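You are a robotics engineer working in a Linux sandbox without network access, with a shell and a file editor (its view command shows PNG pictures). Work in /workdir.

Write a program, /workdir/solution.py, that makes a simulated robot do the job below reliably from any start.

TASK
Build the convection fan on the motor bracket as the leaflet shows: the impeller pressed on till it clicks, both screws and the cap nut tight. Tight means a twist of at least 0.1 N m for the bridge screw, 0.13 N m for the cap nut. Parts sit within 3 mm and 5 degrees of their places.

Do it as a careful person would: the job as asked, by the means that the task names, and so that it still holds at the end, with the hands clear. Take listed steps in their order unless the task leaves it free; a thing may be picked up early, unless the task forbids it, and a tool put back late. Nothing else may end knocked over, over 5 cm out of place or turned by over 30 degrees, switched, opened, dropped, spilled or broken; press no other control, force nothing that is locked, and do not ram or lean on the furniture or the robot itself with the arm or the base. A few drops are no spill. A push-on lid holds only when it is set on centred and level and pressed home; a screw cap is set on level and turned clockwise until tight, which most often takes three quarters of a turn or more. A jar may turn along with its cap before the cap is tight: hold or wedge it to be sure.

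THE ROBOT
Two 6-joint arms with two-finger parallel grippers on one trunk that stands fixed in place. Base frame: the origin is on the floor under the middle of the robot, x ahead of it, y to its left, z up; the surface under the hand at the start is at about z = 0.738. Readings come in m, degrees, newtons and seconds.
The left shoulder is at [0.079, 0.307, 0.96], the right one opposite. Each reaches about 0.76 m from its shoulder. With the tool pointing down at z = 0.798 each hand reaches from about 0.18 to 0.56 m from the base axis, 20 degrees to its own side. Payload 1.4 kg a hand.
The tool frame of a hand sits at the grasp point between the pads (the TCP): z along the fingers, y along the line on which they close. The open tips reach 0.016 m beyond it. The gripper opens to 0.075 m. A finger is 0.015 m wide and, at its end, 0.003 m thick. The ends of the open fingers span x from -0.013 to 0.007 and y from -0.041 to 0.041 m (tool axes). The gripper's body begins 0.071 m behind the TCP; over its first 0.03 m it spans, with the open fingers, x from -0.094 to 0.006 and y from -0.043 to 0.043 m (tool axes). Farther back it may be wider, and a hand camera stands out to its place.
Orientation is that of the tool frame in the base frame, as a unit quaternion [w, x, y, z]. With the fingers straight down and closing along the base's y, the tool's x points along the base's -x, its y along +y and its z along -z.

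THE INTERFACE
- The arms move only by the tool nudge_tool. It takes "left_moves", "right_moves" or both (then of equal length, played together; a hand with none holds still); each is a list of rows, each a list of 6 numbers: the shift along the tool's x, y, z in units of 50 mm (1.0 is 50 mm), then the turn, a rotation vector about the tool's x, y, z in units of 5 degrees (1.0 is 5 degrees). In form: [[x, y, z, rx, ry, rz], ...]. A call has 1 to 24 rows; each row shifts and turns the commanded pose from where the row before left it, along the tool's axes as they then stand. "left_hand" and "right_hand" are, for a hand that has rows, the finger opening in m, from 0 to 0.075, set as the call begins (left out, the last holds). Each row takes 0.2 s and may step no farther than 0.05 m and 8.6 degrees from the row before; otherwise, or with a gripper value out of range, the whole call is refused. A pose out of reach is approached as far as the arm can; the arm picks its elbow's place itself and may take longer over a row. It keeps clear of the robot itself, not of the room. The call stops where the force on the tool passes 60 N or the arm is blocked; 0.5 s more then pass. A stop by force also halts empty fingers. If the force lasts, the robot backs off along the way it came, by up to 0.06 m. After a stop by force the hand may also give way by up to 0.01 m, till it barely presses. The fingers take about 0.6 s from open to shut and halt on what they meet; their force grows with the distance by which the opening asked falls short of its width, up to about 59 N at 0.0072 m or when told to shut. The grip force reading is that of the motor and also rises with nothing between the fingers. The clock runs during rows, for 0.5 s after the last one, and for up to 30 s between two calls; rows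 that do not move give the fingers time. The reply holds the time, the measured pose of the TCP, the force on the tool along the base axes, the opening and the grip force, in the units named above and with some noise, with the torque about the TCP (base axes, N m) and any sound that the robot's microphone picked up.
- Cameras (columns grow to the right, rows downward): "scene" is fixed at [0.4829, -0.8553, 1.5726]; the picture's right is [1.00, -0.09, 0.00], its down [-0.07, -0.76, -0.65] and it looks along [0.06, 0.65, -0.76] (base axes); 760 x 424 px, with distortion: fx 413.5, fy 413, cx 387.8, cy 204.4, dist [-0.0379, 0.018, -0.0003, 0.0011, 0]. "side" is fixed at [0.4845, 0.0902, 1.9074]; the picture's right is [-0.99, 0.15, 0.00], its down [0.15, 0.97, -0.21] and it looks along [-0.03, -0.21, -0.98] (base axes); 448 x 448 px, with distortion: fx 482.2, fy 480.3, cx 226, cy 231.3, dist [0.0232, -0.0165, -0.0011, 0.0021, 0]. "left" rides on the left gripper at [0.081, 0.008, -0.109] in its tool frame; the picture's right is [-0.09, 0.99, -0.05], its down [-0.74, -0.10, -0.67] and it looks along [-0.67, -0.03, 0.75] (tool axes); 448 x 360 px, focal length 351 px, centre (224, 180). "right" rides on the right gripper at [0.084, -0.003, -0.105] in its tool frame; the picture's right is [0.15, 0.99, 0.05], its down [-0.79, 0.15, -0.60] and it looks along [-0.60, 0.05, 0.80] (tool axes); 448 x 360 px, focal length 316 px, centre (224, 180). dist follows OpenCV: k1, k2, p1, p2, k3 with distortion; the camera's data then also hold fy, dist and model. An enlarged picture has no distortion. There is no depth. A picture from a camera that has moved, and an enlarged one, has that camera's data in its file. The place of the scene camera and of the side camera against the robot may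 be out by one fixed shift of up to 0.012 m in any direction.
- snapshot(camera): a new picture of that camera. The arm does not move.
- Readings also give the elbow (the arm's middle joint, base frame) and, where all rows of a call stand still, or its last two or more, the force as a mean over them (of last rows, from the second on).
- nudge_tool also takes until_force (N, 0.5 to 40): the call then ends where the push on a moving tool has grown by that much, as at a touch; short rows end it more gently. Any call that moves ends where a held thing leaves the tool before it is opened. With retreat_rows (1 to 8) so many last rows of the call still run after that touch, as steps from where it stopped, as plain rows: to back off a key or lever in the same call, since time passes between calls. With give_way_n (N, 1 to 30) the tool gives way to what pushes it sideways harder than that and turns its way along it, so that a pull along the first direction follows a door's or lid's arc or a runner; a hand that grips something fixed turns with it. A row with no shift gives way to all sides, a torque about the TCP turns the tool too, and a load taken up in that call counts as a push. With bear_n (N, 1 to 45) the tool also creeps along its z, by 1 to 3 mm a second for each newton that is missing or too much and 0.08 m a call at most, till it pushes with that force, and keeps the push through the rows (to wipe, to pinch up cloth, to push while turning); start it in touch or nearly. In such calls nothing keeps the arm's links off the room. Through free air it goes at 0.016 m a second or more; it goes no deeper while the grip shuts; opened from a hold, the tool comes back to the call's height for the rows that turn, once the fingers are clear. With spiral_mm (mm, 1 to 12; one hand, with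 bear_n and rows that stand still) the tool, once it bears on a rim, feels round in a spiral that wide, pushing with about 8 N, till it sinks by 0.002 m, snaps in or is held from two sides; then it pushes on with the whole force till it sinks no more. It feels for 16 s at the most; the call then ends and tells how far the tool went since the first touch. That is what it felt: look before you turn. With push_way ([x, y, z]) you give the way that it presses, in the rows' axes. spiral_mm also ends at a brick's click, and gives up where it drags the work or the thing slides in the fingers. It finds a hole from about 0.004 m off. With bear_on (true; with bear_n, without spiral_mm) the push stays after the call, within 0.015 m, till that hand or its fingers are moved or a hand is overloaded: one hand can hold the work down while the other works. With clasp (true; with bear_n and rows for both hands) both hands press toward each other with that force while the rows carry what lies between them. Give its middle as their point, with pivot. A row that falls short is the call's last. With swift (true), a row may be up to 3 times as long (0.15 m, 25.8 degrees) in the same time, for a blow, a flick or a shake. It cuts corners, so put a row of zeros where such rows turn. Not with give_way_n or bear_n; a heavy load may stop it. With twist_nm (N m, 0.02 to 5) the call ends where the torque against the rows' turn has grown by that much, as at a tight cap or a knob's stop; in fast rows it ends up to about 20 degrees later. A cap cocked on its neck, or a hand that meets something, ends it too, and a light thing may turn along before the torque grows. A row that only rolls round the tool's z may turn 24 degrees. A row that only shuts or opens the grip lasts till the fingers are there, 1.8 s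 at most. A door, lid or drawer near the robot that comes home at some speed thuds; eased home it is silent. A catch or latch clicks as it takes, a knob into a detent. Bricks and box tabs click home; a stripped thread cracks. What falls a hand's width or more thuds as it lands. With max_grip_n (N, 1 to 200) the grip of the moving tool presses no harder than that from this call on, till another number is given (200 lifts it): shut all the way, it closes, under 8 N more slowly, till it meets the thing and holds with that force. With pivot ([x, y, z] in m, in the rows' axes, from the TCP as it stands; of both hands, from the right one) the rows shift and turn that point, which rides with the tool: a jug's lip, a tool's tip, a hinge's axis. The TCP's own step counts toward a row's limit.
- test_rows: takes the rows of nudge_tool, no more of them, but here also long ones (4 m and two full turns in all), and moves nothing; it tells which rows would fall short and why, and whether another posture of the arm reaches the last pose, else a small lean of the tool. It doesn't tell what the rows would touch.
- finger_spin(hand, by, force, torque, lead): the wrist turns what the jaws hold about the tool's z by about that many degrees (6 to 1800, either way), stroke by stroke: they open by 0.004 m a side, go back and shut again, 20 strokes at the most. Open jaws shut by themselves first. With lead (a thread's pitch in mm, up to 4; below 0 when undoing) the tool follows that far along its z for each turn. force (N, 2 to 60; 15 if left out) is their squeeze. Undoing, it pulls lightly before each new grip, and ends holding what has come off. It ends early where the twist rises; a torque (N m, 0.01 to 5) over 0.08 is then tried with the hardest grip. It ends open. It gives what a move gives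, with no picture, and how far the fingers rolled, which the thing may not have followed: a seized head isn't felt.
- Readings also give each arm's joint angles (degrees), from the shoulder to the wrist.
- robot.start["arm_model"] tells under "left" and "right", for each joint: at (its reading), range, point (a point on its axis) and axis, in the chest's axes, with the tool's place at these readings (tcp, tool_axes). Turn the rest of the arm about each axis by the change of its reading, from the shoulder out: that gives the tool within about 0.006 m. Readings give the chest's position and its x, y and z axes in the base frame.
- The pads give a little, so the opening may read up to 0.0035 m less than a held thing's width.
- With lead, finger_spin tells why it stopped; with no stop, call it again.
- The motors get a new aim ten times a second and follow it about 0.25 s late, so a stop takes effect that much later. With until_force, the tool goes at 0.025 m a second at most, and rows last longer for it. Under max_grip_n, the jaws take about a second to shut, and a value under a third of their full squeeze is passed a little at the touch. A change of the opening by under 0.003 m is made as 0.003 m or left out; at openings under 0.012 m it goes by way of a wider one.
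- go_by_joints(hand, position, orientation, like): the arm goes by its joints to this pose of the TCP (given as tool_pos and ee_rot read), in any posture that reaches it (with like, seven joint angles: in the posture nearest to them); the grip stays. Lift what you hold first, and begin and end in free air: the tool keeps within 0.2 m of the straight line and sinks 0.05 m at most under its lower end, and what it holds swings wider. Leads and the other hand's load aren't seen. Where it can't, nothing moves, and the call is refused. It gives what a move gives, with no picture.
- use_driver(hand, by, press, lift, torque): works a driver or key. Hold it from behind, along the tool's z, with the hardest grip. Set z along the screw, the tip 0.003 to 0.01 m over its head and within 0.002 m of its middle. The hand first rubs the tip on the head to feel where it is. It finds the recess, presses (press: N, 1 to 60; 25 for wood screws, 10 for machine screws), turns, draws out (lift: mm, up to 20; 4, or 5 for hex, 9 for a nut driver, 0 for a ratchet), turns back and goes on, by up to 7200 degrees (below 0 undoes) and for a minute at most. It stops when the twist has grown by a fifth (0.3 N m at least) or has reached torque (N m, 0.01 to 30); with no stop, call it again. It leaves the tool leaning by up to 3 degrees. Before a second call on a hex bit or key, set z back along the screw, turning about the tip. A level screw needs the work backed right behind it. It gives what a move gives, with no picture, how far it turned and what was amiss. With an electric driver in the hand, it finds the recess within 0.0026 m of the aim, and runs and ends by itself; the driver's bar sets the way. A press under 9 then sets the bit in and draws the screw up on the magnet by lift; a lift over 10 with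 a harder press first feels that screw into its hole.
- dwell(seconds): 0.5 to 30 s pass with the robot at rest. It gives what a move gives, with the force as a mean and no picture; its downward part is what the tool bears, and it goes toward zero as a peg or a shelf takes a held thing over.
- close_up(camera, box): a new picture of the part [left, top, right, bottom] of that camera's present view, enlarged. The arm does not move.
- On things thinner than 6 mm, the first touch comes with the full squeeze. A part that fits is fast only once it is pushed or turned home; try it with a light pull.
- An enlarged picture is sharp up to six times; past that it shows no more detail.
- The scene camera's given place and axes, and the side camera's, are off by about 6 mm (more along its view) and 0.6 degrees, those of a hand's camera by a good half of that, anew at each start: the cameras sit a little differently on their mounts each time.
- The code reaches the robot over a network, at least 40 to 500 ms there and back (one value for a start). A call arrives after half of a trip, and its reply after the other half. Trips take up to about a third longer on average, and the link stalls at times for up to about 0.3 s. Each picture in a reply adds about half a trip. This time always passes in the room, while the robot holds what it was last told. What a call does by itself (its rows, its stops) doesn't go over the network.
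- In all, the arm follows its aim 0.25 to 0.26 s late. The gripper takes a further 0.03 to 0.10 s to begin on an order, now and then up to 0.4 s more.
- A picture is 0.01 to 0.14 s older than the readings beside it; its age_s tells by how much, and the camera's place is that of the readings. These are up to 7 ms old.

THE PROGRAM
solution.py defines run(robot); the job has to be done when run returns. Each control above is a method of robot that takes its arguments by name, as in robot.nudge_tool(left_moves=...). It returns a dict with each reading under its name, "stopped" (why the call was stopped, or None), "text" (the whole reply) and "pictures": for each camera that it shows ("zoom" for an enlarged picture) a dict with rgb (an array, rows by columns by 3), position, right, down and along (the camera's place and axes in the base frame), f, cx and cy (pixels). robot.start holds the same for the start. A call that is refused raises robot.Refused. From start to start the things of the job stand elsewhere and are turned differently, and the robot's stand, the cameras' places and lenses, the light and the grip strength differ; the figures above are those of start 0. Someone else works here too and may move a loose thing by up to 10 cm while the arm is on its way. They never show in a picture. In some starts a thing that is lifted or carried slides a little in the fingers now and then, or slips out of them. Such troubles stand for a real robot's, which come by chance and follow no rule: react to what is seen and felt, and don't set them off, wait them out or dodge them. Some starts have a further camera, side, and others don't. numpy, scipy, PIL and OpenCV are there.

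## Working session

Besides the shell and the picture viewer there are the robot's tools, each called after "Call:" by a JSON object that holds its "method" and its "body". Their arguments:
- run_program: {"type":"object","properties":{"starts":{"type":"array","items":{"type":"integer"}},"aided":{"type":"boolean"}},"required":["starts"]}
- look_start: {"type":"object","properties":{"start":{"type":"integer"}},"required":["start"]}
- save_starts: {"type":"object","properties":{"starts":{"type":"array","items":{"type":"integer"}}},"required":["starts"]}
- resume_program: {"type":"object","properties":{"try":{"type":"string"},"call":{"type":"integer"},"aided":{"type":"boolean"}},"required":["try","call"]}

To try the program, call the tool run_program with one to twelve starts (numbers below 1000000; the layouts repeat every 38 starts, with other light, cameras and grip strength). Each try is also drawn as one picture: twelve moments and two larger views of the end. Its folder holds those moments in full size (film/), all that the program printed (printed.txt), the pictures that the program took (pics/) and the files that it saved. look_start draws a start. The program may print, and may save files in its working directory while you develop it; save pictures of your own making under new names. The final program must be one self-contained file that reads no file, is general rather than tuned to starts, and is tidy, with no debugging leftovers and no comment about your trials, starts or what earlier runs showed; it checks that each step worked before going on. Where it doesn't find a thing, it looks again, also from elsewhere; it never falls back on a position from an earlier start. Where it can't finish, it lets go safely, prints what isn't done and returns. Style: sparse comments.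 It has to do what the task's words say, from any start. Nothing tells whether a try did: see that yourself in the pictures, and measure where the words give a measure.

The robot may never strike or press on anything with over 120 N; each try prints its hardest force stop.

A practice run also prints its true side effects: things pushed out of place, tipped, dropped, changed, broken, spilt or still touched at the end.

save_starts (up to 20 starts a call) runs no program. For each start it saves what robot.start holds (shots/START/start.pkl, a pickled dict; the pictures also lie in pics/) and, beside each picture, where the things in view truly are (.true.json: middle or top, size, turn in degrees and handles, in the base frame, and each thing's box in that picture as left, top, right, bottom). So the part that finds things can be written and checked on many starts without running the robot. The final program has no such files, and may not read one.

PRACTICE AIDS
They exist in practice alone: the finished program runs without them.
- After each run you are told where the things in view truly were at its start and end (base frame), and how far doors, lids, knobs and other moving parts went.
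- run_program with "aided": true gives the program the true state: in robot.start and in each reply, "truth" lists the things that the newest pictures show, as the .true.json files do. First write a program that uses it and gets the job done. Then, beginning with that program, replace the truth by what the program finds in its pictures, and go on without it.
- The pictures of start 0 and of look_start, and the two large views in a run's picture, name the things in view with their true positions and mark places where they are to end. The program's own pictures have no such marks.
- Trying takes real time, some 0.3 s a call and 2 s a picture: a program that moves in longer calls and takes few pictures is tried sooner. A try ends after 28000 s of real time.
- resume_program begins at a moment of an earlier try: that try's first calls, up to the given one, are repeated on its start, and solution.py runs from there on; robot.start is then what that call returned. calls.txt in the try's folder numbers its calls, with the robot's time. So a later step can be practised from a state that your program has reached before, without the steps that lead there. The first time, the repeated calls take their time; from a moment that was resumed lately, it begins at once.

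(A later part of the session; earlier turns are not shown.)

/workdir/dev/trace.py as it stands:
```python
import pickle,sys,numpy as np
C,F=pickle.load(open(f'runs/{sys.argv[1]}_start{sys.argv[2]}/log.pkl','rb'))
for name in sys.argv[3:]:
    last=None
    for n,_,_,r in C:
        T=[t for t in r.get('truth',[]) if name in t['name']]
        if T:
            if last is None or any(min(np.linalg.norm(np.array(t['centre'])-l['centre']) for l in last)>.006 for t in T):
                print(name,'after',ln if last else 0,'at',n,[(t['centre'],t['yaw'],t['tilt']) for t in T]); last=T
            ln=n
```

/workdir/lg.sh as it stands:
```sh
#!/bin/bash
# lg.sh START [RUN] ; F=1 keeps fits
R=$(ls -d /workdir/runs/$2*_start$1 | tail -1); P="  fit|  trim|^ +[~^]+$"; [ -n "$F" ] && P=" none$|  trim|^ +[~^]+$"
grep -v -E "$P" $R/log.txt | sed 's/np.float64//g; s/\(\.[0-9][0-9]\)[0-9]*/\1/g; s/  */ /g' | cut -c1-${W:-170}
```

```bash
cd /workdir && cat win.sh; for s in 13 18 19 6; do echo "=== $s"; grep -E "MOUNT screw|PICK screw|peck screw|TROUBLE|TIGHTEN|^#[0-9]+ tight" runs/038_start$s/log.txt | awk '{print substr($0,1,190)}' | tail -24; done
```

```text
#!/bin/bash
# win.sh START RUN FROM TO
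/workdir/lg.sh $1 $2 | awk -F'[# ]' -v a=$3 -v b=$4 '$2>=a && $2<=b' | grep -v "CHECKP\|torque grew" | sed 's/Style(x=\([-0-9.]*\), z=\([-0-9.]*\).*)/S(\1,\2)/' | cut -c1-${C:-170}
=== 13
#538 MOUNT screw left short 0.0 q [-21.34  56.66 -16.93  74.85  28.37 -45.65]
#550 peck screw 0 [-2.27  1.06 -4.49] [-1.9, 1.0, 1.4] T(-25,-1,59 y168 t1)
#557 TIGHTEN right 110.33838910710665 -9.661610892893357
#626 TROUBLE the fingers find nothing to turn []
#643 TROUBLE the fan cannot be made out []
#660 TIGHTEN left 80.88281782366258 0.882817823662568
#670 TROUBLE the screw is not where it should be [([339, 45, 800], -76.0, 0), ([441, 178, 745], -56.0, 76)]
#688 PICK screw [450.48 166.9  741.18] left tilt 16.0 room 3.420475702256681 cost 1.3872920105965096 Style(x=0, z=13.8, width=11, floor=0, cost=0, axis=None, turn=0, lean=0) q [-18.51  42.4 
#690 TROUBLE the screw has moved []
#691 PICK screw [444.88 169.92 742.77] left tilt 45.0 room 1.7676250050739968 cost 5.380606969715556 Style(x=0, z=np.float64(7.7), width=np.float64(15.4), floor=0, cost=1.5, axis=2, turn=0, 
#718 PICK screw [448.02 114.45 739.72] left tilt 50.0 room 8.948210397104809 cost 0.6224644509004271 Style(x=0, z=13.8, width=11, floor=0, cost=0, axis=None, turn=0, lean=0) q [-24.45  32.57
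#728 MOUNT screw left short 0.0 q [-19.34  40.48   5.99  61.5   18.84 -44.33]
#734 TROUBLE the fan is not in sight []
#742 MOUNT screw left short 0.0 q [-20.27  40.78   4.96  61.55  18.78 -45.7 ]
#759 peck screw 0 [-2.31  0.52 -4.76] [-1.3, 0.9, 1.6] T(26,-45,63 y136 t1)
#772 TIGHTEN left 80.53021281631646 0.5302128163164483
#781 TROUBLE the fingers find nothing to turn []
#797 TIGHTEN left 80.41228030098053 0.41228030098052176
#811 TROUBLE the fingers find nothing to turn []
#828 TROUBLE the fan cannot be made out []
#845 TIGHTEN left 86.69100495502465 -9.30899504497536
#855 TROUBLE the screw is not where it should be [([339, 45, 800], -76.0, 0), ([316, 111, 756], 136.0, 0)]
#873 TROUBLE the fan cannot be made out []
#890 TROUBLE the fan cannot be made out []
=== 18
#428 TROUBLE the long spacer is not where it should be [([364, -109, 763], -157.0, 0), ([404, -532, 756], -159.0, 0)]
#671 PICK screw [518.52 -90.06 748.  ] right tilt 8.0 room 10.000000000000002 cost 0.11963110464826743 Style(x=0, z=13.8, width=11, floor=0, cost=0, axis=None, turn=0, lean=0) q [ 28.23  70.
#691 PICK screw [340.07  -3.74 747.98] left tilt -32.0 room 5.857447359444127 cost 0.7837592072060319 Style(x=0, z=13.8, width=11, floor=0, cost=0, axis=None, turn=0, lean=0) q [-28.25  68.5
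#704 MOUNT screw left short 0.0 q [-52.76  33.4   15.9   -0.57  -0.04  -4.47]
#719 peck screw 0 [-0.69  1.28 -4.22] [-0.4, 0.7, 0.6] T?
#726 TIGHTEN right 136.25375317035358 56.25375317035357
#845 tight True True [-26.04   0.02  50.7 ] T?
    say('TROUBLE', trouble, tr(getattr(getattr(trouble, 'thing', None), 'kind', None)))
=== 19
#688 PICK screw [414.75 246.48 744.59] left tilt -18.0 room 5.547826276543974 cost 0.11466615585352172 Style(x=0, z=13.8, width=11, floor=0, cost=0, axis=None, turn=0, lean=0) q [ -8.5   63.
#699 MOUNT screw left short 0.0 q [-50.13  13.84  65.25 -47.89   6.46   2.77]
#714 peck screw 0 [-2.39  2.51 -6.21] [0.0, 0.8, 0.5] T(-27,-1,64 y-69 t4)
#726 TROUBLE the screw is not where it should be [([298, -6, 808], -77.0, 64), ([270, 284, 745], 114.0, 76)]
#749 PICK screw [278.2  281.11 744.45] right tilt 32.0 room 10.000000000000002 cost 1.7543347722098621 Style(x=0, z=np.float64(7.7), width=np.float64(15.4), floor=0, cost=1.5, axis=2, turn=0
#760 TROUBLE the screw has slid in the fingers []
#772 PICK screw [ 482.19 -213.95  744.37] right tilt -18.0 room 10.000000000000002 cost 0.30413846508511505 Style(x=0, z=13.8, width=11, floor=0, cost=0, axis=None, turn=0, lean=0) q [ 22.1 
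#784 MOUNT screw right short 0.0 q [ 46.56  13.04  65.67 -48.04 -16.07  -9.17]
#798 peck screw 0 [1.22 1.51 0.78] [-1.4, -0.5, 1.5] T(-25,4,65 y18 t2)
#803 peck screw 1 [0.94 0.15 0.15] [-0.5, -0.8, 2.6] T(-25,2,64 y18 t3)
#817 peck screw 2 [ 1.61  1.25 -0.18] [-0.8, -0.7, 3.4] T(-25,2,64 y18 t2)
#821 peck screw 3 [1.89 0.83 2.05] [0.4, -1.0, 2.0] T(-25,2,67 y18 t2)
#825 peck screw 4 [-0.8  -0.91 -1.66] [0.7, 0.0, 0.3] T(-26,-1,62 y18 t3)
#838 TROUBLE the screw is not where it should be [([327, -23, 792], 12.0, 180), ([406, 199, 746], -75.0, 76)]
#887 PICK screw [397.74 199.3  742.09] left tilt -18.0 room 5.098300040932851 cost 0.27142694868531303 Style(x=0, z=13.8, width=11, floor=0, cost=0, axis=None, turn=0, lean=0) q [ -9.84  60.
#898 MOUNT screw left short 0.0 q [-45.13  17.14  57.69 -42.44   6.98   3.12]
#910 peck screw 0 [ 0.33  0.24 -1.43] [-0.3, 1.4, 3.2] T(-25,1,64 y-119 t1)
#915 peck screw 1 [-1.44  1.39 -6.67] [0.3, -0.6, 1.9] T(-28,1,59 y-119 t1)
#921 TIGHTEN right 155.07915654695404 75.07915654695401
#1040 tight True True [-25.53   0.15  51.25] T(-26,-1,51 y-24 t0)
#1319 TROUBLE the screw is not to be found [([560, 328, 900], -84.0, 0)]
#1597 TROUBLE the screw is not to be found [([560, 328, 900], -84.0, 0)]
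#1874 TROUBLE the screw is not to be found [([560, 328, 900], -84.0, 0)]
#2153 TROUBLE the screw is not to be found [([560, 328, 900], -84.0, 0)]
=== 6
#169 TROUBLE the long spacer has moved []
#311 TROUBLE the short spacer has moved []
#445 PICK screw [495.36 -98.4  729.96] right tilt 0.0 room 10.000000000000002 cost 0.005283574612797385 Style(x=0, z=13.8, width=11, floor=0, cost=0, axis=None, turn=0, lean=0) q [ 26.05  75
#447 TROUBLE the screw is not where it should be [([502, -90, 734], -11.0, 76), ([671, 162, 734], -147.0, 76)]
#462 PICK screw [495.5  -98.52 729.97] right tilt 0.0 room 6.680898120663635 cost 2.0010725445933413 Style(x=0, z=np.float64(7.7), width=np.float64(15.4), floor=0, cost=1.5, axis=2, turn=0, 
#484 PICK screw [ 424.14 -244.81  730.3 ] right tilt 39.0 room 10.000000000000002 cost 0.580220400746967 Style(x=0, z=13.8, width=11, floor=0, cost=0, axis=None, turn=0, lean=0) q [ -0.58  2
#492 MOUNT screw right short 0.0 q [ 52.11  60.37 -23.02  68.13  31.14 -55.15]
#511 peck screw 0 [-1.08 -1.84 -2.17] [-1.3, -1.2, -0.4] T(-25,-1,61 y130 t3)
#519 TIGHTEN right 144.52600470597426 40.526004705974245
#592 TROUBLE the fingers find nothing to turn []
#609 TROUBLE the fan cannot be made out []
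#626 TROUBLE the fan cannot be made out []
#642 TROUBLE the fan cannot be made out []
#658 TROUBLE the fan cannot be made out []
```

```bash
cd /workdir && C=210 ./win.sh 13 038 538 670
```

```text
#538 MOUNT screw left short 0.0 q [-21.34 56.66 -16.93 74.85 28.37 -45.65]
#544 touch [ 1.79 -0.26 0.02] [-1.0, 0.4, 1.8]
#545 touch [ 0.41 -0.56 -0.12] [-0.1, -0.1, 3.0]
#550 peck screw 0 [-2.27 1.06 -4.49] [-1.9, 1.0, 1.4] T(-25,-1,59 y168 t1)
#551 slid 0.0 [-0.29 -0.32 1.45] [0.5, 0.2, 1.6] T(-27,1,59 y168 t2)
#557 seated True [-25.46 0.41 56.61] [0.57 0.19] T(-26,0,57 y166 t0)
#557 TIGHTEN right 110.33 -9.66
#568 stroke True 107 0.3 [-27.52 1.84 64.66] 9.6 0.11 T(-26,-0,56 y48 t0) 81.0 [([328, 49, 770], -134.0, 0)]
#571 stroke True 108 0.6 [-25.97 -0.29 64.83] 9.6 0.02 T(-26,-0,56 y-72 t0) 81.0 [([328, 49, 770], -134.0, 0)]
#574 stroke True 109 0.9 [-26.06 -0.26 65.22] 9.6 0.06 T(-26,0,56 y168 t0) 81.0 [([327, 49, 770], -133.0, 0)]
#577 stroke True 107 1.2 [-25.72 -0.97 64.89] 9.6 0.04 T(-26,0,55 y50 t0) 81.0 [([327, 49, 770], -133.0, 0)]
#581 stroke True 107 1.49 [-25.34 -1.35 64.78] 9.6 0.05 T(-26,0,55 y-68 t0) 81.0 [([327, 49, 770], -133.0, 0)]
#584 stroke True 108 1.8 [-25.25 -1.46 64.91] 9.6 0.06 T(-25,-1,55 y173 t0) 79.0 [([328, 49, 770], -133.0, 0)]
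#587 stroke True 107 2.09 [-25.8 -0.76 65.01] 9.6 0.05 T(-26,0,54 y55 t0) 79.0 [([327, 49, 770], -133.0, 0)]
#590 stroke True 107 2.39 [-25.4 -1.31 64.9 ] 9.6 0.04 T(-26,0,54 y-64 t0) 79.0 [([327, 49, 770], -133.0, 0)]
#594 stroke True 108 2.69 [-25.45 -1.68 64.7 ] 9.6 0.06 T(-26,0,54 y178 t0) 79.0 [([327, 49, 770], -133.0, 0)]
#597 stroke True 107 2.99 [-25.77 -1.44 65.08] 9.4 0.05 T(-26,0,53 y61 t0) 79.0 [([328, 49, 770], -133.0, 0)]
#600 stroke True 108 3.29 [-25.5 -1.47 64.99] 9.6 0.1 T(-26,0,53 y-58 t0) 79.0 [([327, 49, 770], -133.0, 0)]
#603 stroke True 107 3.59 [-25.39 -1.75 64.85] 9.6 0.07 T(-26,0,53 y-176 t0) 79.0 [([327, 49, 770], -133.0, 0)]
#607 stroke True 108 3.89 [-25.68 -1.75 64.88] 9.4 0.04 T(-25,-1,52 y64 t0) 79.0 [([328, 49, 770], -133.0, 0)]
#610 stroke True 108 4.19 [-25.56 -1.88 64.7 ] 9.6 0.04 T(-25,-1,52 y-54 t0) 79.0 [([328, 49, 770], -133.0, 0)]
#613 stroke True 107 4.48 [-26.07 -2.09 65.58] 9.4 0.02 T(-25,0,52 y-172 t0) 79.0 [([328, 50, 770], -133.0, 0)]
#616 stroke True 106 4.78 [-27.68 0.57 64.49] 9.4 0.19 T(-26,0,51 y70 t0) 79.0 [([327, 49, 770], -133.0, 0)]
#620 stroke True 106 5.08 [-25.55 -1.23 64.7 ] 9.2 0.18 T(-26,0,51 y3 t0) 79.0 [([327, 49, 770], -133.0, 0)]
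#623 stroke True 106 5.37 [-20.22 0.28 65.04] 9.0 0.11 T(-27,-1,51 y-67 t0) 12.0 [([316, 72, 770], 159.0, 0)]
#626 stroke True 107 5.67 [-23.31 1.79 62.59] 0.0 -0.01 T(-26,-0,51 y-76 t0) 4.0 [([316, 58, 770], 150.0, 0)]
#626 TROUBLE the fingers find nothing to turn []
#643 TROUBLE the fan cannot be made out []
#660 TIGHTEN left 80.88 0.88
#670 unseen T(-26,-0,51 y-76 t0)
#670 TROUBLE the screw is not where it should be [([339, 45, 800], -76.0, 0), ([441, 178, 745], -56.0, 76)]
```

```bash
cd /workdir && C=210 ./win.sh 6 038 490 612
```

```text
#490 pick miss [-0.19 -0.14 0.4 ]
#491 width 9.7 57.0 [([422, -249, 734], 86.0, 76), ([671, 162, 734], -147.0, 76)]
#492 MOUNT screw right short 0.0 q [ 52.11 60.37 -23.02 68.13 31.14 -55.15]
#498 touch [2.06 1.54 0.35] [-1.7, -3.1, 1.6]
#499 touch [ 3.21 2.04 -0.65] [-0.4, 0.0, 2.7]
#511 peck screw 0 [-1.08 -1.84 -2.17] [-1.3, -1.2, -0.4] T(-25,-1,61 y130 t3)
#512 wiggled [ 0.79 -0.34 -3.38] T(-26,3,59 y131 t4)
#513 slid 0.0 [ 1.27 -1.47 0.91] [0.4, 0.4, 2.8] T(-24,1,58 y144 t3)
#519 seated True [-25.77 -0.57 56.13] [ 0.22 -0.33] T(-25,-1,57 y152 t0)
#519 TIGHTEN right 144.52 40.52
#527 stroke True 95 0.26 [-24.86 -3.21 65.1 ] 9.7 0.09 T(-26,-0,56 y51 t0) 28.0 [([422, -94, 759], -82.0, 0)]
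#530 stroke True 95 0.53 [-26.06 -0.99 65.13] 9.7 0.07 T(-25,-0,56 y-52 t0) 28.0 [([421, -94, 759], -81.0, 0)]
#533 stroke True 95 0.79 [-25.31 -2. 64.61] 9.5 0.08 T(-26,0,56 y-155 t0) 28.0 [([421, -95, 759], -81.0, 0)]
#536 stroke True 95 1.05 [-25.48 -2.05 64.94] 10.0 0.07 T(-26,0,56 y104 t0) 28.0 [([421, -95, 759], -81.0, 0)]
#540 stroke True 95 1.32 [-24.49 -3.41 64.75] 9.7 0.04 T(-26,1,55 y3 t0) 27.0 [([421, -94, 759], -82.0, 0)]
#543 stroke True 94 1.58 [-27.22 0.76 64.68] 9.7 0.11 T(-26,1,55 y-100 t0) 27.0 [([421, -94, 759], -82.0, 0)]
#546 stroke True 95 1.84 [-26.11 -1.02 64.92] 9.7 0.09 T(-25,1,55 y157 t0) 28.0 [([421, -94, 759], -82.0, 0)]
#549 stroke True 95 2.11 [-25.18 -2.23 64.61] 9.5 0.07 T(-26,-0,54 y56 t0) 28.0 [([421, -95, 759], -82.0, 0)]
#553 stroke True 95 2.37 [-26.48 1.25 64.72] 10.0 0.1 T(-26,-0,54 y-48 t0) 27.0 [([422, -95, 759], -82.0, 0)]
#556 stroke True 95 2.63 [-23.4 -2.94 65.03] 9.5 0.08 T(-26,1,54 y-150 t0) 28.0 [([421, -96, 759], -82.0, 0)]
#559 stroke True 94 2.9 [-26.16 -0.26 64.71] 10.0 0.17 T(-26,0,54 y108 t0) 26.0 [([421, -95, 759], -83.0, 0)]
#562 stroke True 95 3.16 [-25.54 -1.24 64.59] 9.7 0.08 T(-26,-1,53 y6 t0) 26.0 [([421, -95, 759], -83.0, 0)]
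#566 stroke True 95 3.42 [-24.28 -1.58 65.01] 9.7 0.05 T(-26,0,53 y-97 t0) 26.0 [([421, -96, 759], -83.0, 0)]
#569 stroke True 94 3.68 [-26.06 1.48 64.44] 10.0 0.16 T(-26,0,53 y160 t0) 26.0 [([421, -96, 759], -83.0, 0)]
#572 stroke True 94 3.95 [-25.9 1.03 64.68] 9.5 0.14 T(-25,1,52 y57 t0) 26.0 [([421, -95, 759], -84.0, 0)]
#575 stroke True 95 4.21 [-26.03 0.48 64.64] 10.0 0.15 T(-25,-0,52 y-46 t0) 26.0 [([421, -95, 759], -84.0, 0)]
#579 stroke True 94 4.47 [-25.42 0.48 64.56] 9.7 0.17 T(-25,-0,52 y-147 t0) 26.0 [([421, -95, 759], -84.0, 0)]
#582 stroke True 95 4.73 [-25.61 0.59 64.58] 9.7 0.08 T(-26,0,52 y110 t0) 26.0 [([421, -96, 759], -83.0, 0)]
#585 stroke True 94 5.0 [-24.76 -1.2 64.52] 10.0 0.15 T(-26,-0,51 y10 t0) 6.0 [([412, -94, 759], -104.0, 0)]
#588 stroke True 94 5.26 [-26.99 1.71 63.51] 9.5 0.12 T(-25,1,52 y-93 t2) -91.0 [([395, -60, 758], 160.0, 2)]
#592 stroke True 94 5.52 [-23.14 -0.37 62.83] 0.0 0.04 T(-25,-0,52 y-85 t1) -91.0 [([396, -93, 758], 168.0, 2)]
#592 TROUBLE the fingers find nothing to turn []
#609 TROUBLE the fan cannot be made out []
```

```bash
cd /workdir && C=210 ./win.sh 19 038 688 727; echo; C=210 ./win.sh 19 038 772 840; echo; C=210 ./win.sh 19 038 887 921
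```

```text
#688 seated True [ 0.25 -0.2 55.59] [0.52 0.76] T(0,0,56 y-42 t0)
#688 PLAN screw 1.05
#688 PICK screw [414.75 246.48 744.59] left tilt -18.0 room 5.54 cost 0.11 S(0,13.8) q [ -8.5 63.88 -28.11 
#697 pick miss [-0.03 0.82 -1.59]
#698 width 9.5 57.8 [([424, 243, 746], -53.0, 75), ([270, 284, 745], 114.0, 76)]
#699 MOUNT screw left short 0.0 q [-50.13 13.84 65.25 -47.89 6.46 2.77]
#708 touch [ 0.11 -0.36 -2.21] [-0.1, -0.5, 1.4]
#709 touch [ 0.79 1.23 -5.33] [-1.2, 0.0, 0.4]
#710 touch [ 0.81 -0.8 -6.7 ] [0.1, 0.3, 2.0]
#714 peck screw 0 [-2.39 2.51 -6.21] [0.0, 0.8, 0.5] T(-27,-1,64 y-69 t4)
#714 slid 0.0 [-2.01 3.19 0.36] [0.0, 0.8, 0.5] T(-27,-1,64 y-69 t4)
#726 unseen T(-21,-1,59 y-77 t64)
#726 TROUBLE the screw is not where it should be [([298, -6, 808], -77.0, 64), ([270, 284, 745], 114.0, 76)]

#772 PLAN screw 1.98
#772 PICK screw [ 482.19 -213.95 744.37] right tilt -18.0 room 10.00 cost 0.30 S(0,13.8) q [ 22.1 68.47 -36
#782 pick miss [-1.36 0.01 1.11]
#783 width 9.5 58.3 [([298, -6, 808], -77.0, 64), ([482, -203, 746], -10.0, 76)]
#784 MOUNT screw right short 0.0 q [ 46.56 13.04 65.67 -48.04 -16.07 -9.17]
#790 touch [1.98 0.9 0.34] [0.4, 0.4, 2.1]
#791 touch [3.13 2.55 0.24] [0.5, 0.5, 2.8]
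#798 peck screw 0 [1.22 1.51 0.78] [-1.4, -0.5, 1.5] T(-25,4,65 y18 t2)
#799 wiggled [5.2 1.4 0.98] T(-21,6,64 y17 t2)
#803 peck screw 1 [0.94 0.15 0.15] [-0.5, -0.8, 2.6] T(-25,2,64 y18 t3)
#804 wiggled [4.86 1.24 0.82] T(-21,6,64 y17 t2)
#817 peck screw 2 [ 1.61 1.25 -0.18] [-0.8, -0.7, 3.4] T(-25,2,64 y18 t2)
#818 wiggled [3.68 1.96 0.89] T(-23,4,64 y17 t2)
#821 peck screw 3 [1.89 0.83 2.05] [0.4, -1.0, 2.0] T(-25,2,67 y18 t2)
#822 wiggled [2.18 0.96 0.58] T(-24,2,64 y18 t2)
#825 peck screw 4 [-0.8 -0.91 -1.66] [0.7, 0.0, 0.3] T(-26,-1,62 y18 t3)
#826 wiggled [ 0.58 -1.04 -3.42] T(-25,-0,60 y18 t3)
#827 slid 0.0 [1.34 1.75 1.43] [0.6, -0.6, 2.4] T(-25,2,59 y18 t1)
#838 unseen T(-19,-22,43 y12 t180)
#838 TROUBLE the screw is not where it should be [([327, -23, 792], 12.0, 180), ([406, 199, 746], -75.0, 76)]

#887 confirm right screw [587.8 7.51 747.58] 0.27 0.49 72 1.00 0.00
#887 PLAN screw 1.21
#887 PICK screw [397.74 199.3 742.09] left tilt -18.0 room 5.09 cost 0.27 S(0,13.8) q [ -9.84 60.25 -19.83 
#896 pick miss [0.85 0.88 0.03]
#897 width 9.2 57.8 [([327, -23, 792], 12.0, 180), ([406, 198, 746], -74.0, 76)]
#898 MOUNT screw left short 0.0 q [-45.13 17.14 57.69 -42.44 6.98 3.12]
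#904 touch [ 1.83 -0.35 -1.55] [1.2, 0.0, 0.9]
#905 touch [ 2.25 -2.46 -1.97] [0.6, 0.1, 2.4]
#910 peck screw 0 [ 0.33 0.24 -1.43] [-0.3, 1.4, 3.2] T(-25,1,64 y-119 t1)
#911 wiggled [ 1.53 -2.63 -0.74] T(-22,-0,64 y-120 t1)
#915 peck screw 1 [-1.44 1.39 -6.67] [0.3, -0.6, 1.9] T(-28,1,59 y-119 t1)
#915 slid 0.0 [-0.76 1.5 -0.45] [0.3, -0.6, 1.9] T(-28,1,59 y-119 t1)
#921 seated True [-25.78 1.26 58.48] [0.22 0.26] T(-26,0,58 y-107 t20)
#921 TIGHTEN right 155.07 75.07
```

```bash
cd /workdir && C=250 ./win.sh 18 038 826 960 | tail -50
```

```text
#919 cand screw [400.57 70.8 747.98] 0.64
#920 confirm left screw [381.06 69.87 753.99] 0.20 1.00 235 0.00 0.00
#920 cand screw [ 490.56 -666.89 747.98] 0.61
#921 confirm left screw [ 481.38 -666.86 748.35] 0.42 0.38 21 0.15 0.00
#921 cand screw [402.56 -54.31 747.98] 0.59
#922 confirm left screw [402.18 -52.73 750.37] 0.24 0.94 170 0.77 0.05
#924 cand screw [538.69 130.29 747.98] 0.82
#925 confirm left screw [527.79 124.78 747.36] 0.14 1.00 227 0.08 0.00
#925 cand screw [745.4 -61.83 747.98] 0.73
#926 confirm left screw [754.86 -47.29 749.13] 0.28 1.00 166 1.00 0.00
#926 cand screw [505.37 96.78 747.98] 0.69
#927 confirm left screw [505.46 85.52 747.69] 0.09 1.00 217 0.00 0.00
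#930 cand screw [540. 112.88 747.98] 0.6
#931 confirm left screw [540.65 130.89 746.93] 0.16 1.00 191 0.02 0.00
#931 cand screw [502.45 82.42 747.98] 0.59
#932 confirm left screw [503.29 88.55 748.09] 0.17 1.00 189 0.00 0.00
#932 cand screw [395.82 73.49 747.98] 0.53
#933 confirm left screw [392.41 76.83 746.5 ] 0.17 0.90 227 0.00 0.00
#935 cand screw [642.62 106.69 747.98] 0.79
#936 confirm left screw [642.16 104.88 748.74] 0.11 1.00 205 0.85 0.00
#936 cand screw [630.07 114.31 747.98] 0.72
#937 confirm left screw [629.16 113.64 750.55] 0.15 1.00 187 0.71 0.00
#937 cand screw [731.47 -8.84 747.98] 0.68
#938 confirm left screw [728.25 -0.95 748.28] 0.30 0.36 65 0.38 0.00
#940 cand screw [673.82 367.93 747.98] 0.79
#941 confirm left screw [677.76 353.57 745.3 ] 0.25 1.00 199 0.33 0.00
#941 cand screw [575.67 390.32 747.98] 0.74
#942 confirm left screw [565.47 396.46 750.2 ] 0.24 1.00 218 0.83 0.00
#942 cand screw [618.12 116.33 747.98] 0.67
#943 confirm left screw [632.15 116.18 753.73] 0.17 1.00 149 0.60 0.00
#945 cand screw [525.49 123.87 747.98] 0.57
#946 confirm left screw [529.09 124.59 747.57] 0.21 1.00 175 0.02 0.00
#946 cand screw [518.47 97.33 747.98] 0.53
#947 confirm left screw [517.48 97.17 747.01] 0.11 1.00 164 0.04 0.00
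#947 cand screw [641.22 113.32 747.98] 0.51
#948 confirm left screw [639.03 109.7 749.91] 0.14 1.00 166 0.00 0.00
#950 cand screw [682.01 386.37 747.98] 0.79
#951 confirm left screw [691.44 384.47 750.16] 0.14 1.00 169 0.00 0.00
#951 cand screw [528.92 491.93 747.98] 0.72
#952 confirm left screw [527.74 476.54 747.46] 0.17 1.00 219 0.94 0.00
#952 cand screw [626.99 399.34 747.98] 0.71
#953 confirm left screw [628.61 399.87 747.55] 0.10 1.00 201 0.25 0.00
#955 cand screw [579.87 391.07 747.98] 0.76
#956 confirm left screw [585.87 396.21 748.93] 0.18 1.00 178 1.00 0.00
#956 cand screw [754.59 425.52 747.98] 0.76
#957 confirm left screw [761.68 429.89 748.87] 0.21 1.00 163 1.00 0.00
#957 cand screw [538.57 468.05 747.98] 0.72
#958 confirm left screw [543.54 475.06 748.61] 0.16 1.00 205 1.00 0.00
#958 Traceback (most recent call last):
#958 real 2717.51 cpu 193.47 MB 248
```

```bash
cd /workdir; C=230 ./win.sh 18 038 0 860 | grep -v "cand \|confirm \|stroke" | grep -E "FOUND|SEARCH|screw|bridge|survey|TROUBLE" | head -50; python3 dev/trace.py 038 18 "bridge screw" | head -20
```

```text
#11 FOUND bridge [445.67 -66.38 740.01] 1.0 [([440, -51, 752], -43.0, 0)]
#24 FOUND collar [ 364.53 -262.88 743.07] 1.0 [([355, -253, 754], -85.0, 0)]
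#52 FOUND impeller [ 517.29 -569.86 745.72] 1.0 [([507, -561, 757], 53.0, 0)]
#64 FOUND long spacer [ 300.88 -351.5 744.95] 1.0 [([290, -347, 756], -114.0, 0), ([332, -554, 756], -154.0, 0)]
#65 FOUND long spacer [ 342.74 -560.13 745.13] 1.0 [([290, -347, 756], -114.0, 0), ([332, -554, 756], -154.0, 0)]
#79 FOUND bracket [ 481.63 -212.31 770.43] 1.0 [([478, -203, 777], -112.0, 0)]
#83 FOUND disc [ 334. -127.89 745.47] 1.0 [([331, -120, 754], -100.0, 0)]
#84 FOUND rotor [ 656.08 -196.36 798.63] 1.0 [([650, -185, 807], 54.0, 0)]
#85 FOUND nut [372.78 52.4 745.75] 1.0 [([368, 61, 756], -148.0, 0)]
#86 FOUND short spacer [434.28 4.22 745.75] 1.0 [([429, 13, 754], 74.0, 0), ([355, -371, 754], -87.0, 0)]
#90 FOUND bush [ 528.5 -325.7 745. ] 1.0 [([524, -315, 753], 138.0, 0)]
#91 FOUND screw [527.79 -91.62 744.25] 0.2 [([520, -81, 752], -16.0, 76), ([429, -37, 761], 97.0, 76)]
#95 FOUND stator [617.34 206.1 754.53] 1.0 [([611, 215, 762], 161.0, 0)]
#105 FOUND washer [ 458.45 -444.29 755.59] 1.0 [([452, -433, 762], -97.0, 0)]
#106 FOUND short spacer [ 361.35 -381.51 747.58] 1.0 [([355, -371, 754], -87.0, 0)]
#236 SEARCH screw [] True [([520, -81, 752], -16.0, 76), ([429, -37, 761], 97.0, 76)]
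#391 prepare screw [(0.12), (0.12)]
#428 TROUBLE the long spacer is not where it should be [([364, -109, 763], -157.0, 0), ([404, -532, 756], -159.0, 0)]
#429 SEARCH long spacer [array([ 0.33, -0.56, 0.75])] False [([364, -109, 763], -157.0, 0), ([404, -532, 756], -159.0, 0)]
#442 FOUND long spacer [ 406.74 -535.66 753.57] 1.0 [([364, -109, 763], -157.0, 0), ([404, -532, 756], -159.0, 0)]
#639 PLAN bridge 1.00
#639 PICK bridge [442.71 -53.92 745.34] right tilt 0.0 room 10.00 cost 0.38 S(0,5) q [ 29. 54.77 -16.55 50.5
#647 MOUNT bridge right short 0.0 q [22.41 28. 17.03 44.03 1.04 79.64]
#656 peck bridge 0 [-0.84 -0.08 -3.62] [-1.1, 0.2, 0.5] T(0,0,122 y-63 t2)
#671 PLAN screw inf
#671 halfway screw 8 1.69 inf
#671 PICK screw [518.52 -90.06 748. ] right tilt 8.0 room 10.00 cost 0.11 S(0,13.8) q [ 28.23 70.83 -49.29 
#680 SET DOWN screw [342.9 -4.1 747.98] 0.24 q [47.02 47. -3.95 37.53 2.97 11.3 ]
#691 PLAN screw 1.32
#691 PICK screw [340.07 -3.74 747.98] left tilt -32.0 room 5.85 cost 0.78 S(0,13.8) q [-28.25 68.57 -30.47 
#704 MOUNT screw left short 0.0 q [-52.76 33.4 15.9 -0.57 -0.04 -4.47]
#719 peck screw 0 [-0.69 1.28 -4.22] [-0.4, 0.7, 0.6] T?
#845 SEARCH screw [] True []
bridge screw after 0 at 1 [([0.52, -0.081, 0.752], -16.0, 76), ([0.429, -0.037, 0.761], 97.0, 76)]
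bridge screw after 640 at 648 [([0.52, -0.081, 0.752], -16.0, 76), ([0.372, -0.115, 0.902], 78.0, 75)]
bridge screw after 650 at 651 [([0.52, -0.081, 0.752], -16.0, 76), ([0.373, -0.115, 0.891], 79.0, 75)]
bridge screw after 655 at 656 [([0.52, -0.081, 0.752], -16.0, 76), ([0.372, -0.115, 0.883], 76.0, 74)]
bridge screw after 656 at 657 [([0.52, -0.081, 0.752], -16.0, 76), ([0.372, -0.116, 0.866], 79.0, 75)]
bridge screw after 657 at 658 [([0.52, -0.081, 0.752], -16.0, 76), ([0.372, -0.115, 0.851], 78.0, 75)]
bridge screw after 658 at 659 [([0.52, -0.081, 0.752], -16.0, 76), ([0.372, -0.116, 0.834], 79.0, 75)]
bridge screw after 659 at 660 [([0.52, -0.081, 0.752], -16.0, 76), ([0.371, -0.115, 0.824], 79.0, 75)]
bridge screw after 660 at 661 [([0.52, -0.081, 0.752], -16.0, 76), ([0.371, -0.115, 0.818], 79.0, 75)]
bridge screw after 679 at 680 [([0.522, -0.081, 0.782], -18.0, 76), ([0.372, -0.115, 0.816], 77.0, 76)]
bridge screw after 680 at 692 [([0.344, 0.002, 0.752], -47.0, 76), ([0.372, -0.115, 0.816], 77.0, 76)]
bridge screw after 693 at 707 [([0.358, -0.112, 0.833], -93.0, 1), ([0.372, -0.115, 0.816], 77.0, 76)]
bridge screw after 708 at 709 [([0.363, -0.101, 0.823], -93.0, 1), ([0.372, -0.115, 0.816], 77.0, 76)]
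bridge screw after 712 at 713 [([0.368, -0.106, 0.823], -93.0, 1), ([0.372, -0.116, 0.816], 77.0, 76)]
bridge screw after 713 at 727 [([0.365, -0.109, 0.812], -113.0, 0), ([0.373, -0.116, 0.816], 92.0, 76)]
bridge screw after 728 at 846 [([0.365, -0.109, 0.807], -133.0, 0), ([0.351, -0.208, 0.755], 122.0, 40)]
```

```bash
cd /workdir && cat src/k_find.py
```

```text
# ---------------------------------------------------------------- finding things

# Where the hands survey from: the bearing toward the middle, the distance, and the tilt, roll and lean of the tool.
LOOKOUTS = [(-35, 0.27, 8, 0, 0), (5, 0.27, 8, 0, 0), (45, 0.27, 8, 0, 0), (45, 0.42, 24, 100, 0), (5, 0.45, 27, 100, 0),
            (5, 0.45, 24, 100, 30), (45, 0.45, 24, 100, 30), (5, 0.45, 27, -100, 0), (-30, 0.42, 24, -100, 0)]
LARGE = ('bracket', 'stator', 'impeller', 'disc')


def attitudes(kind, fallen):
    """How a part may lie on the bench, the usual way first."""
    usual = {'screw': LYING['screw'], 'washer': pose(UP * 0.012)}.get(kind, np.eye(4))
    if not fallen or kind == 'screw':
        return [usual]
    return [usual] + [np.eye(4)] * (kind == 'washer') + [LYING[kind] for _ in range(kind in LYING)]


def probes(kind, eye):
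    """Some points of a part that show their tone to an eye in the part's frame, and those tones."""
    shapes, points, tones = DRAWINGS[kind], [], []
    for shape in shapes:
        if shape.solid and shape.tone:
            skin = shape.skin(2 * MM)
            inner = skin - np.clip(0.25 * (skin - skin.mean(0)), -3 * MM, 3 * MM)
            keep = ~covered(shapes, eye, skin, -0.03 * MM)
            for hole in shapes:
                if isinstance(hole, Round) and not hole.solid and hole.radius > 8 * MM and kind != 'rotor':
                    keep &= norm(skin - hole.centre - UP * hole.high, axis=1) > hole.radius
            points += list(inner[keep])
            tones += [shape.tone] * keep.sum()
    chosen = np.random.default_rng(0).permutation(len(points))[:48]
    return np.array(points)[chosen], np.array(tones)[chosen]


def carve(sights, level):
    """The cells of the space over the bench through which no picture shows the bare bench."""
    clear = np.zeros((56, 400, 200), np.uint8)
    for view, C in sights:
        bare = cv2.erode(cv2.medianBlur(view.tones()['bench'].astype(np.uint8), 3), None)
        lens = np.array([[view.f, 0, view.centre[0]], [0, view.f, view.centre[1]], [0, 0, 1]]) @ inv(C)[:3]
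        for k, layer in enumerate(clear):
            plane = np.array([[CELL, 0, CORNER[0]], [0, CELL, CORNER[1]], [0, 0, level + k * CELL], [0, 0, 1]])
            layer |= cv2.warpPerspective(bare, lens @ plane, layer.shape[::-1], flags=cv2.WARP_INVERSE_MAP)
    return clear == 0


def opened(mask, *size):
    return cv2.morphologyEx(mask.astype(np.uint8), cv2.MORPH_OPEN, np.ones(size, np.uint8))


def filled(shape, outlines):
    mask = np.zeros(shape, np.uint8)
    for points in outlines:
        cv2.fillConvexPoly(mask, cv2.convexHull(points.round().clip(-3000, 3000).astype(np.int32)), 1)
    return mask


def in_reach(points):
    return (points[:, 0] > 0.17) & (np.hypot(points[:, 0] - 0.08, abs(points[:, 1]) - 0.2) < 0.75)


class Finder(Fitter):
    """Surveys the bench and finds parts by their colours and edges."""

    def __init__(self, robot):
        super().__init__(robot)
        self.fresh, self.doubts, self.last_seen = {}, Counter(), {}

    def tone_share(self, view, tones, points, names):
        """The share of points, along the last but one axis, that show their tone."""
        u = view.pixels(apply(inv(view.frame.pose()), points))
        x, y = np.moveaxis(u.round().clip(0, view.size - 1).astype(int), -1, 0)
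        names = np.broadcast_to(names, x.shape[-1])
        return sum(tones[name][y[..., names == name], x[..., names == name]].sum(-1) for name in set(names)) / len(names)

    def candidates(self, view, tones, kind, attitude):
        """Poses at which a part could lie, by the colours alone, each with a score."""
        C, (points, names) = view.frame.pose(), probes(kind, attitude[2, :3])
        points = apply(attitude, points)
        middle = points.mean(0)
        size = norm(points - middle, axis=1).max()
        step = max(2, int(0.3 * min(size, 2.2 * points.std(0)[:2].min()) * view.f / (C[2, 3] - self.level())))
        pixels = np.mgrid[4:view.size[0] - 4:step, 4:view.size[1] - 4:step].reshape(2, -1).T
        rays = np.column_stack([(pixels - view.centre) / view.f, np.ones(len(pixels))]) @ C[:3, :3].T
        spots = C[:3, 3] + rays * (self.level() + middle[2] - C[2, 3]) / np.minimum(rays[:, 2:], -0.05)
        spots, circle = spots[in_reach(spots)], np.column_stack([np.cos(TURNS), np.sin(TURNS), 0 * TURNS])
        spots = spots[self.tone_share(view, tones, spots[:, None] + circle[::2] * 0.4 * size, names[:12]) > 0.2]
        if len(spots):
            spots = spots[~self.hider(view)(apply(inv(C), spots))]
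        period = SYMMETRY.get(kind, 0) if abs(attitude[2, 2]) > 0.9 else 2 * np.pi
        turns = np.arange(0, period if period > 3 else 1e-3, 30 * DEG if size < 0.02 else 15 * DEG)
        scores = np.zeros((len(turns), len(spots)))
        for row, turn in zip(scores, turns):
            offsets = (points - middle) @ rot(UP * turn).T
            row += self.tone_share(view, tones, spots[:, None] + offsets, names)
            row -= 0.6 * self.tone_share(view, tones, spots[:, None] + offsets * 2.4, names)
        bare = self.tone_share(view, tones, spots[:, None] + circle * (1.4 * size + 6 * MM), 'bench')
        score = scores.max(0) + np.minimum(bare - 0.4, 0.3 * (bare - 0.4))
        found = []
        while len(found) < 4 and score.max(initial=0) > 0.42:
            k = score.argmax()
            found.append((score[k], yawed(turns[scores[:, k].argmax()], spots[k]) @ pose(-middle) @ attitude))
            score[norm(spots - spots[k], axis=1) < 1.5 * size] = 0
        return found

    def overlap(self, thing):
        """The share of a thing that would lie within others."""
        points, inside = apply(thing.pose(), 0.75 * thing.skin + 0.25 * thing.middle), 0
        for other in self.things:
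            if other is not thing:
                inside += Hull(other.skin / MM).distance(apply(inv(other.pose()), points)) < 0
        return np.mean(inside)

    def likeness(self, view, kind, T):
        """The fit of a part near T, if its edges and its colours are there."""
        thing = self.add(kind, T, np.zeros(6))
        thing.fix(view.frame, T)
        fit = self.compare(view, thing, thing.doubt(deviations(2 + 50 * thing.size, 3, 1, 5), pivot=thing.middle), np.pi)
        if fit:
            thing.fix(self.top, view.frame.pose() @ fit.T)
            points, names = probes(kind, inv(fit.T)[:3, 3])
            colour = self.tone_share(view, view.tones(), apply(thing.pose(), points), names)
            say('confirm', view.cam, kind, thing.place() / MM, f'{fit.score:.2f} {fit.share:.2f} {fit.count} {colour:.2f} {self.overlap(thing):.2f}'); DBG(view, thing, fit)
            if not (fit.good(0.55) and fit.share > 0.7 and (colour > 0.55 or kind in LARGE) and self.overlap(thing) < 0.2):
                fit = None
        self.forget(thing)
        return fit

    def confirm(self, camera, kind, T):
        """Takes an enlarged picture of a candidate, and adds the part in the attitude that matches best."""
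        thing = self.add(kind, T, np.zeros(6))
        centre, crowded = thing.place(thing.middle), self.overlap(thing) > 0.4
        self.forget(thing)
        view = None if crowded else self.zoom(camera, centre, 1.3 * thing.size + 0.01)
        found = []
        for attitude in attitudes(kind, kind in self.last_seen) if view else []:
            ray, middle = centre - view.frame.place(), apply(attitude, thing.middle)
            spot = centre + ray * (self.level() + middle[2] - centre[2]) / ray[2]
            fit = self.likeness(view, kind, pose(spot - middle) @ attitude)
            found += [(fit, attitude)] if fit else []
        if found:
            fit, attitude = max(found, key=lambda pair: pair[0].score - 0.003 * pair[0].strain)
            T = view.frame.pose() @ fit.T @ inv(attitude)
            thing = self.add(kind, yawed(yaw_of(T), [*T[:2, 3], self.level()]) @ attitude,
                             deviations(100, 4 if kind in self.last_seen else 0.1, 0.1, 20))
            self.take(view, thing, fit)
            self.unchart(thing)
            self.fresh[thing] = camera if camera in self.fixed else None
            say('FOUND', kind, thing.place(thing.middle) / MM, round(thing.pose()[2, 2], 1), tr(kind))
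            if kind == 'washer' and attitude[2, 3] and not self.known('rest'):
                self.fresh[self.add('rest', pose([*thing.place()[:2], self.level()]), deviations(4, 0.1, 0.1, 5))] = None

    def unchart(self, thing):
        """A part that was missed at first may stand in the map as clutter."""
        points = thing.points()
        near = cKDTree(points[:, :2]).query(self.clutter[:, :2])[0] < 0.012
        if self.shore is not None and thing.kind not in self.last_seen:
            self.clutter = self.clutter[~near]

    def known(self, kind):
        return [thing for thing in self.things if thing.kind == kind]

    def missing(self):
        return PARTS - Counter(thing.kind for thing in self.things)

    def spot(self, camera, view):
        """Looks for all missing parts in a picture."""
        outlines = [view.pixels(apply(inv(view.frame.pose()) @ thing.pose(), shape.skin(5 * MM)))
                    for thing in self.things for shape in thing.shapes if shape.solid and thing.kind != 'rest']
        known = cv2.dilate(filled(view.rgb.shape[:2], [u for u in outlines if view.inside(u, -20).any()]), None) > 0
        tones = {tone: mask | known if tone == 'bench' else mask & ~known for tone, mask in view.tones().items()}
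        for kind in [kind for kind in self.missing() if all(self.blur(view, twin) < 0.012 for twin in self.known(kind))]:
            found = [entry for attitude in attitudes(kind, kind == 'rotor' and kind in self.last_seen)
                     for entry in self.candidates(view, tones, kind, attitude)]
            for score, T in sorted(found, key=lambda entry: -entry[0])[:self.missing()[kind] + 2]:
                if self.missing()[kind]:
                    say('cand', kind, T[:3, 3] / MM, round(score, 2))
                    self.confirm(camera, kind, T)

    def shows(self, view, thing):
        points = apply(inv(view.frame.pose()) @ thing.pose(), thing.skin[::1 + len(thing.skin) // 60])
        return np.mean(view.inside(view.pixels(points), 8) & ~self.hider(view, thing)(points))

    def blur(self, view, thing):
        return np.trace(self.belief.relation(view.frame, thing)[1][:3, :3]) ** 0.5

    def scan(self, camera, view):
        """Gets its bearings from the large known things, checks fresh finds from this side, and looks for more."""
        large = [thing for thing in self.things if thing.size > 0.025 and thing.kind != 'rest' and self.shows(view, thing) > 0.4]
        for thing in sorted(large, key=lambda thing: -thing.size):
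            self.measure(view, thing, least=0.55)
        for thing in [thing for thing in self.things if self.fresh.get(thing, camera) != camera]:
            if self.shows(view, thing) < 0.7 or self.blur(view, thing) > 0.015:
                continue
            close = self.zoom(camera, thing.place(thing.middle), 1.3 * thing.size + 0.01)
            if self.measure(close, thing, thing.doubt(deviations(1, 0, 0, 3), pivot=thing.middle), 0.5, np.pi):
                del self.fresh[thing]
            elif self.shows(view, thing) > 0.9:
                say('unconfirmed', thing.kind, camera)
                self.doubts[thing] += 1
                if self.doubts[thing] > 2:
                    self.forget(thing)
        for first, second in itertools.combinations(self.things, 2):
            if first.kind == second.kind and norm(first.place(first.middle) - second.place(second.middle)) < 8 * MM:
                self.forget(second)
        self.spot(camera, view)
        view.maps.clear()

    def visit(self, arm, inward, radius, tilt, roll, lean):
        heading = inward * arm.mirror * DEG
        axes = hand_axes(heading, tilt * DEG, lean * arm.mirror * DEG) @ rot(UP * roll * arm.mirror * DEG)
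        self.travel(arm, pose(arm.base + rot(UP * heading) @ [radius, 0, 0.085 if roll else 0.06], axes), 0.075)

    def fixed_views(self, points, radius):
        for arm in self.arms:
            self.park(arm)
        for camera, point in itertools.product(self.fixed, points):
            view = self.zoom(camera, np.array([*point[:2], self.level()]), radius)
            if view:
                yield camera, view

    def close_views(self, points):
        for point in points:
            arm = self.peer(np.array([*point[:2], self.level()]))
            if arm:
                yield arm.side, self.shoot(arm.side)

    def wide_views(self):
        for arm in self.arms:
            yield from self.fixed_views([(0.5, -0.1), (0.5, 0.2), (0.5, -0.4)], 0.2)
            for stop in LOOKOUTS:
                with suppress(Blocked):
                    self.visit(arm, *stop)
                    view = self.shoot(arm.side)
                    self.measure_fingers(arm, view)
                    yield arm.side, view

    def search(self, kind, thorough=True):
        """Looks for one more part of a kind: where it was last and, if thorough, all over the bench."""
        count, near = len(self.known(kind)), [self.last_seen[kind]] if kind in self.last_seen else []
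        grid = [(x, y) for y in np.arange(-0.54, 0.5, 0.14) for x in (0.28, 0.45, 0.62) if self.inland(np.array([x + 0.05, y]))]
        tours = [self.close_views(near * 2), self.fixed_views(near, 0.16)]
        if thorough:
            tours += [self.wide_views()] * len(near) + [self.close_views(grid)]
        say('SEARCH', kind, near, thorough, tr(kind))
        for camera, view in itertools.chain(*tours):
            self.scan(camera, view)
            if len(self.known(kind)) > count:
                return True
        return False

    def regain(self):
        """Finds where the fan stands, after something may have pushed it. Tells whether it was seen."""
        near = next((arm for arm in self.arms if not arm.parked), None)
        for shift in (4, 25):
            hands = (arm.side for arm in self.vantages(near, self.mounted['bracket'].place()))
            if any(self.review(camera, shift) for camera in itertools.chain(hands, self.fixed)):
                return True
        return False

    def register(self, view, C):
        """The pose, near C, from which an earlier picture shows the things where they are now known to be."""
        kept = self.belief.x.copy(), self.belief.P.copy()
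        self.belief.P *= 0.01
        view.frame = Frame(self.belief, None, C, deviations(3, 3, 0.4, 0.4))
        for thing in sorted(self.things, key=lambda thing: -thing.size):
            if self.shows(view, thing) > 0.5:
                self.measure(view, thing, least=0.55)
        C = view.frame.pose()
        self.belief.x, self.belief.P = kept
        view.maps.clear()
        return C

    def chart(self, solid):
        """Maps the bench's outline, and all that stands on it besides the parts."""
        _, labels, stats, _ = cv2.connectedComponentsWithStats(opened(~solid[0], 5, 5))
        top = filled(labels.shape, [np.argwhere(labels == 1 + stats[1:, cv2.CC_STAT_AREA].argmax())[:, ::-1]])
        self.shore = cv2.distanceTransform(top, cv2.DIST_L2, 5) * CELL
        known = cv2.dilate(filled(top.shape, [cells(thing.points()) for thing in self.things]), None)
        foot = solid[0] & (self.shore > 2 * CELL) & (known == 0)
        leaflets = opened(foot, 5, 5) & cv2.dilate(opened(foot, 41, 13), np.ones((9, 25), np.uint8))
        heights = opened(foot & (leaflets == 0), 3, 3) * np.maximum(solid.cumprod(0, np.uint8).sum(0, int), 61 * (
            (solid[32:54].mean(0) > 0.9) & solid[:15].all(0)))  # a driver's handle stands out over its shaft
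        heights = np.where(leaflets, np.minimum(1.9 * leaflets.cumsum(1), 66), heights)  # leaflets lean back
        x, y = np.meshgrid(*(CORNER[k] + CELL * np.arange(top.shape[1 - k]) for k in (0, 1)))
        beyond = cv2.distanceTransform(1 - top, cv2.DIST_L2, 5) * CELL
        heights[(abs(beyond - 0.06) < CELL / 2) & (y < -0.4) & (x > 0.4)] = 50  # the next table
        body = np.arange(67)[:, None, None] < heights
        k, j, i = np.nonzero(body & ~binary_erosion(body, border_value=1))
        points = np.column_stack([x[j, i], y[j, i], self.level() + (k + 0.5) * CELL])
        self.clutter = points[in_reach(points)]

    def survey(self):
        sights, arms = [], {arm.side: arm for arm in self.arms}
        for arm in self.arms:
            arm.relax()
        for camera, view in self.wide_views():
            self.scan(camera, view)
            sights.append((view, arms.get(camera), arms[camera].q if camera in arms else None))
        for frame in [self.top] + self.known('bracket'):  # from here on, the map is held to these two
            now = self.belief.x[frame.own]
            self.belief.learn(lambda: self.belief.x[frame.own] - now, frame.own, np.diag(deviations(0.2, 0.2, 1, 0.2) ** -2))
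        self.chart(carve([(view, self.register(view, arm.pose(q) @ arm.camera.local() if arm else view.frame.pose()))
                          for view, arm, q in sights], self.level()))
```

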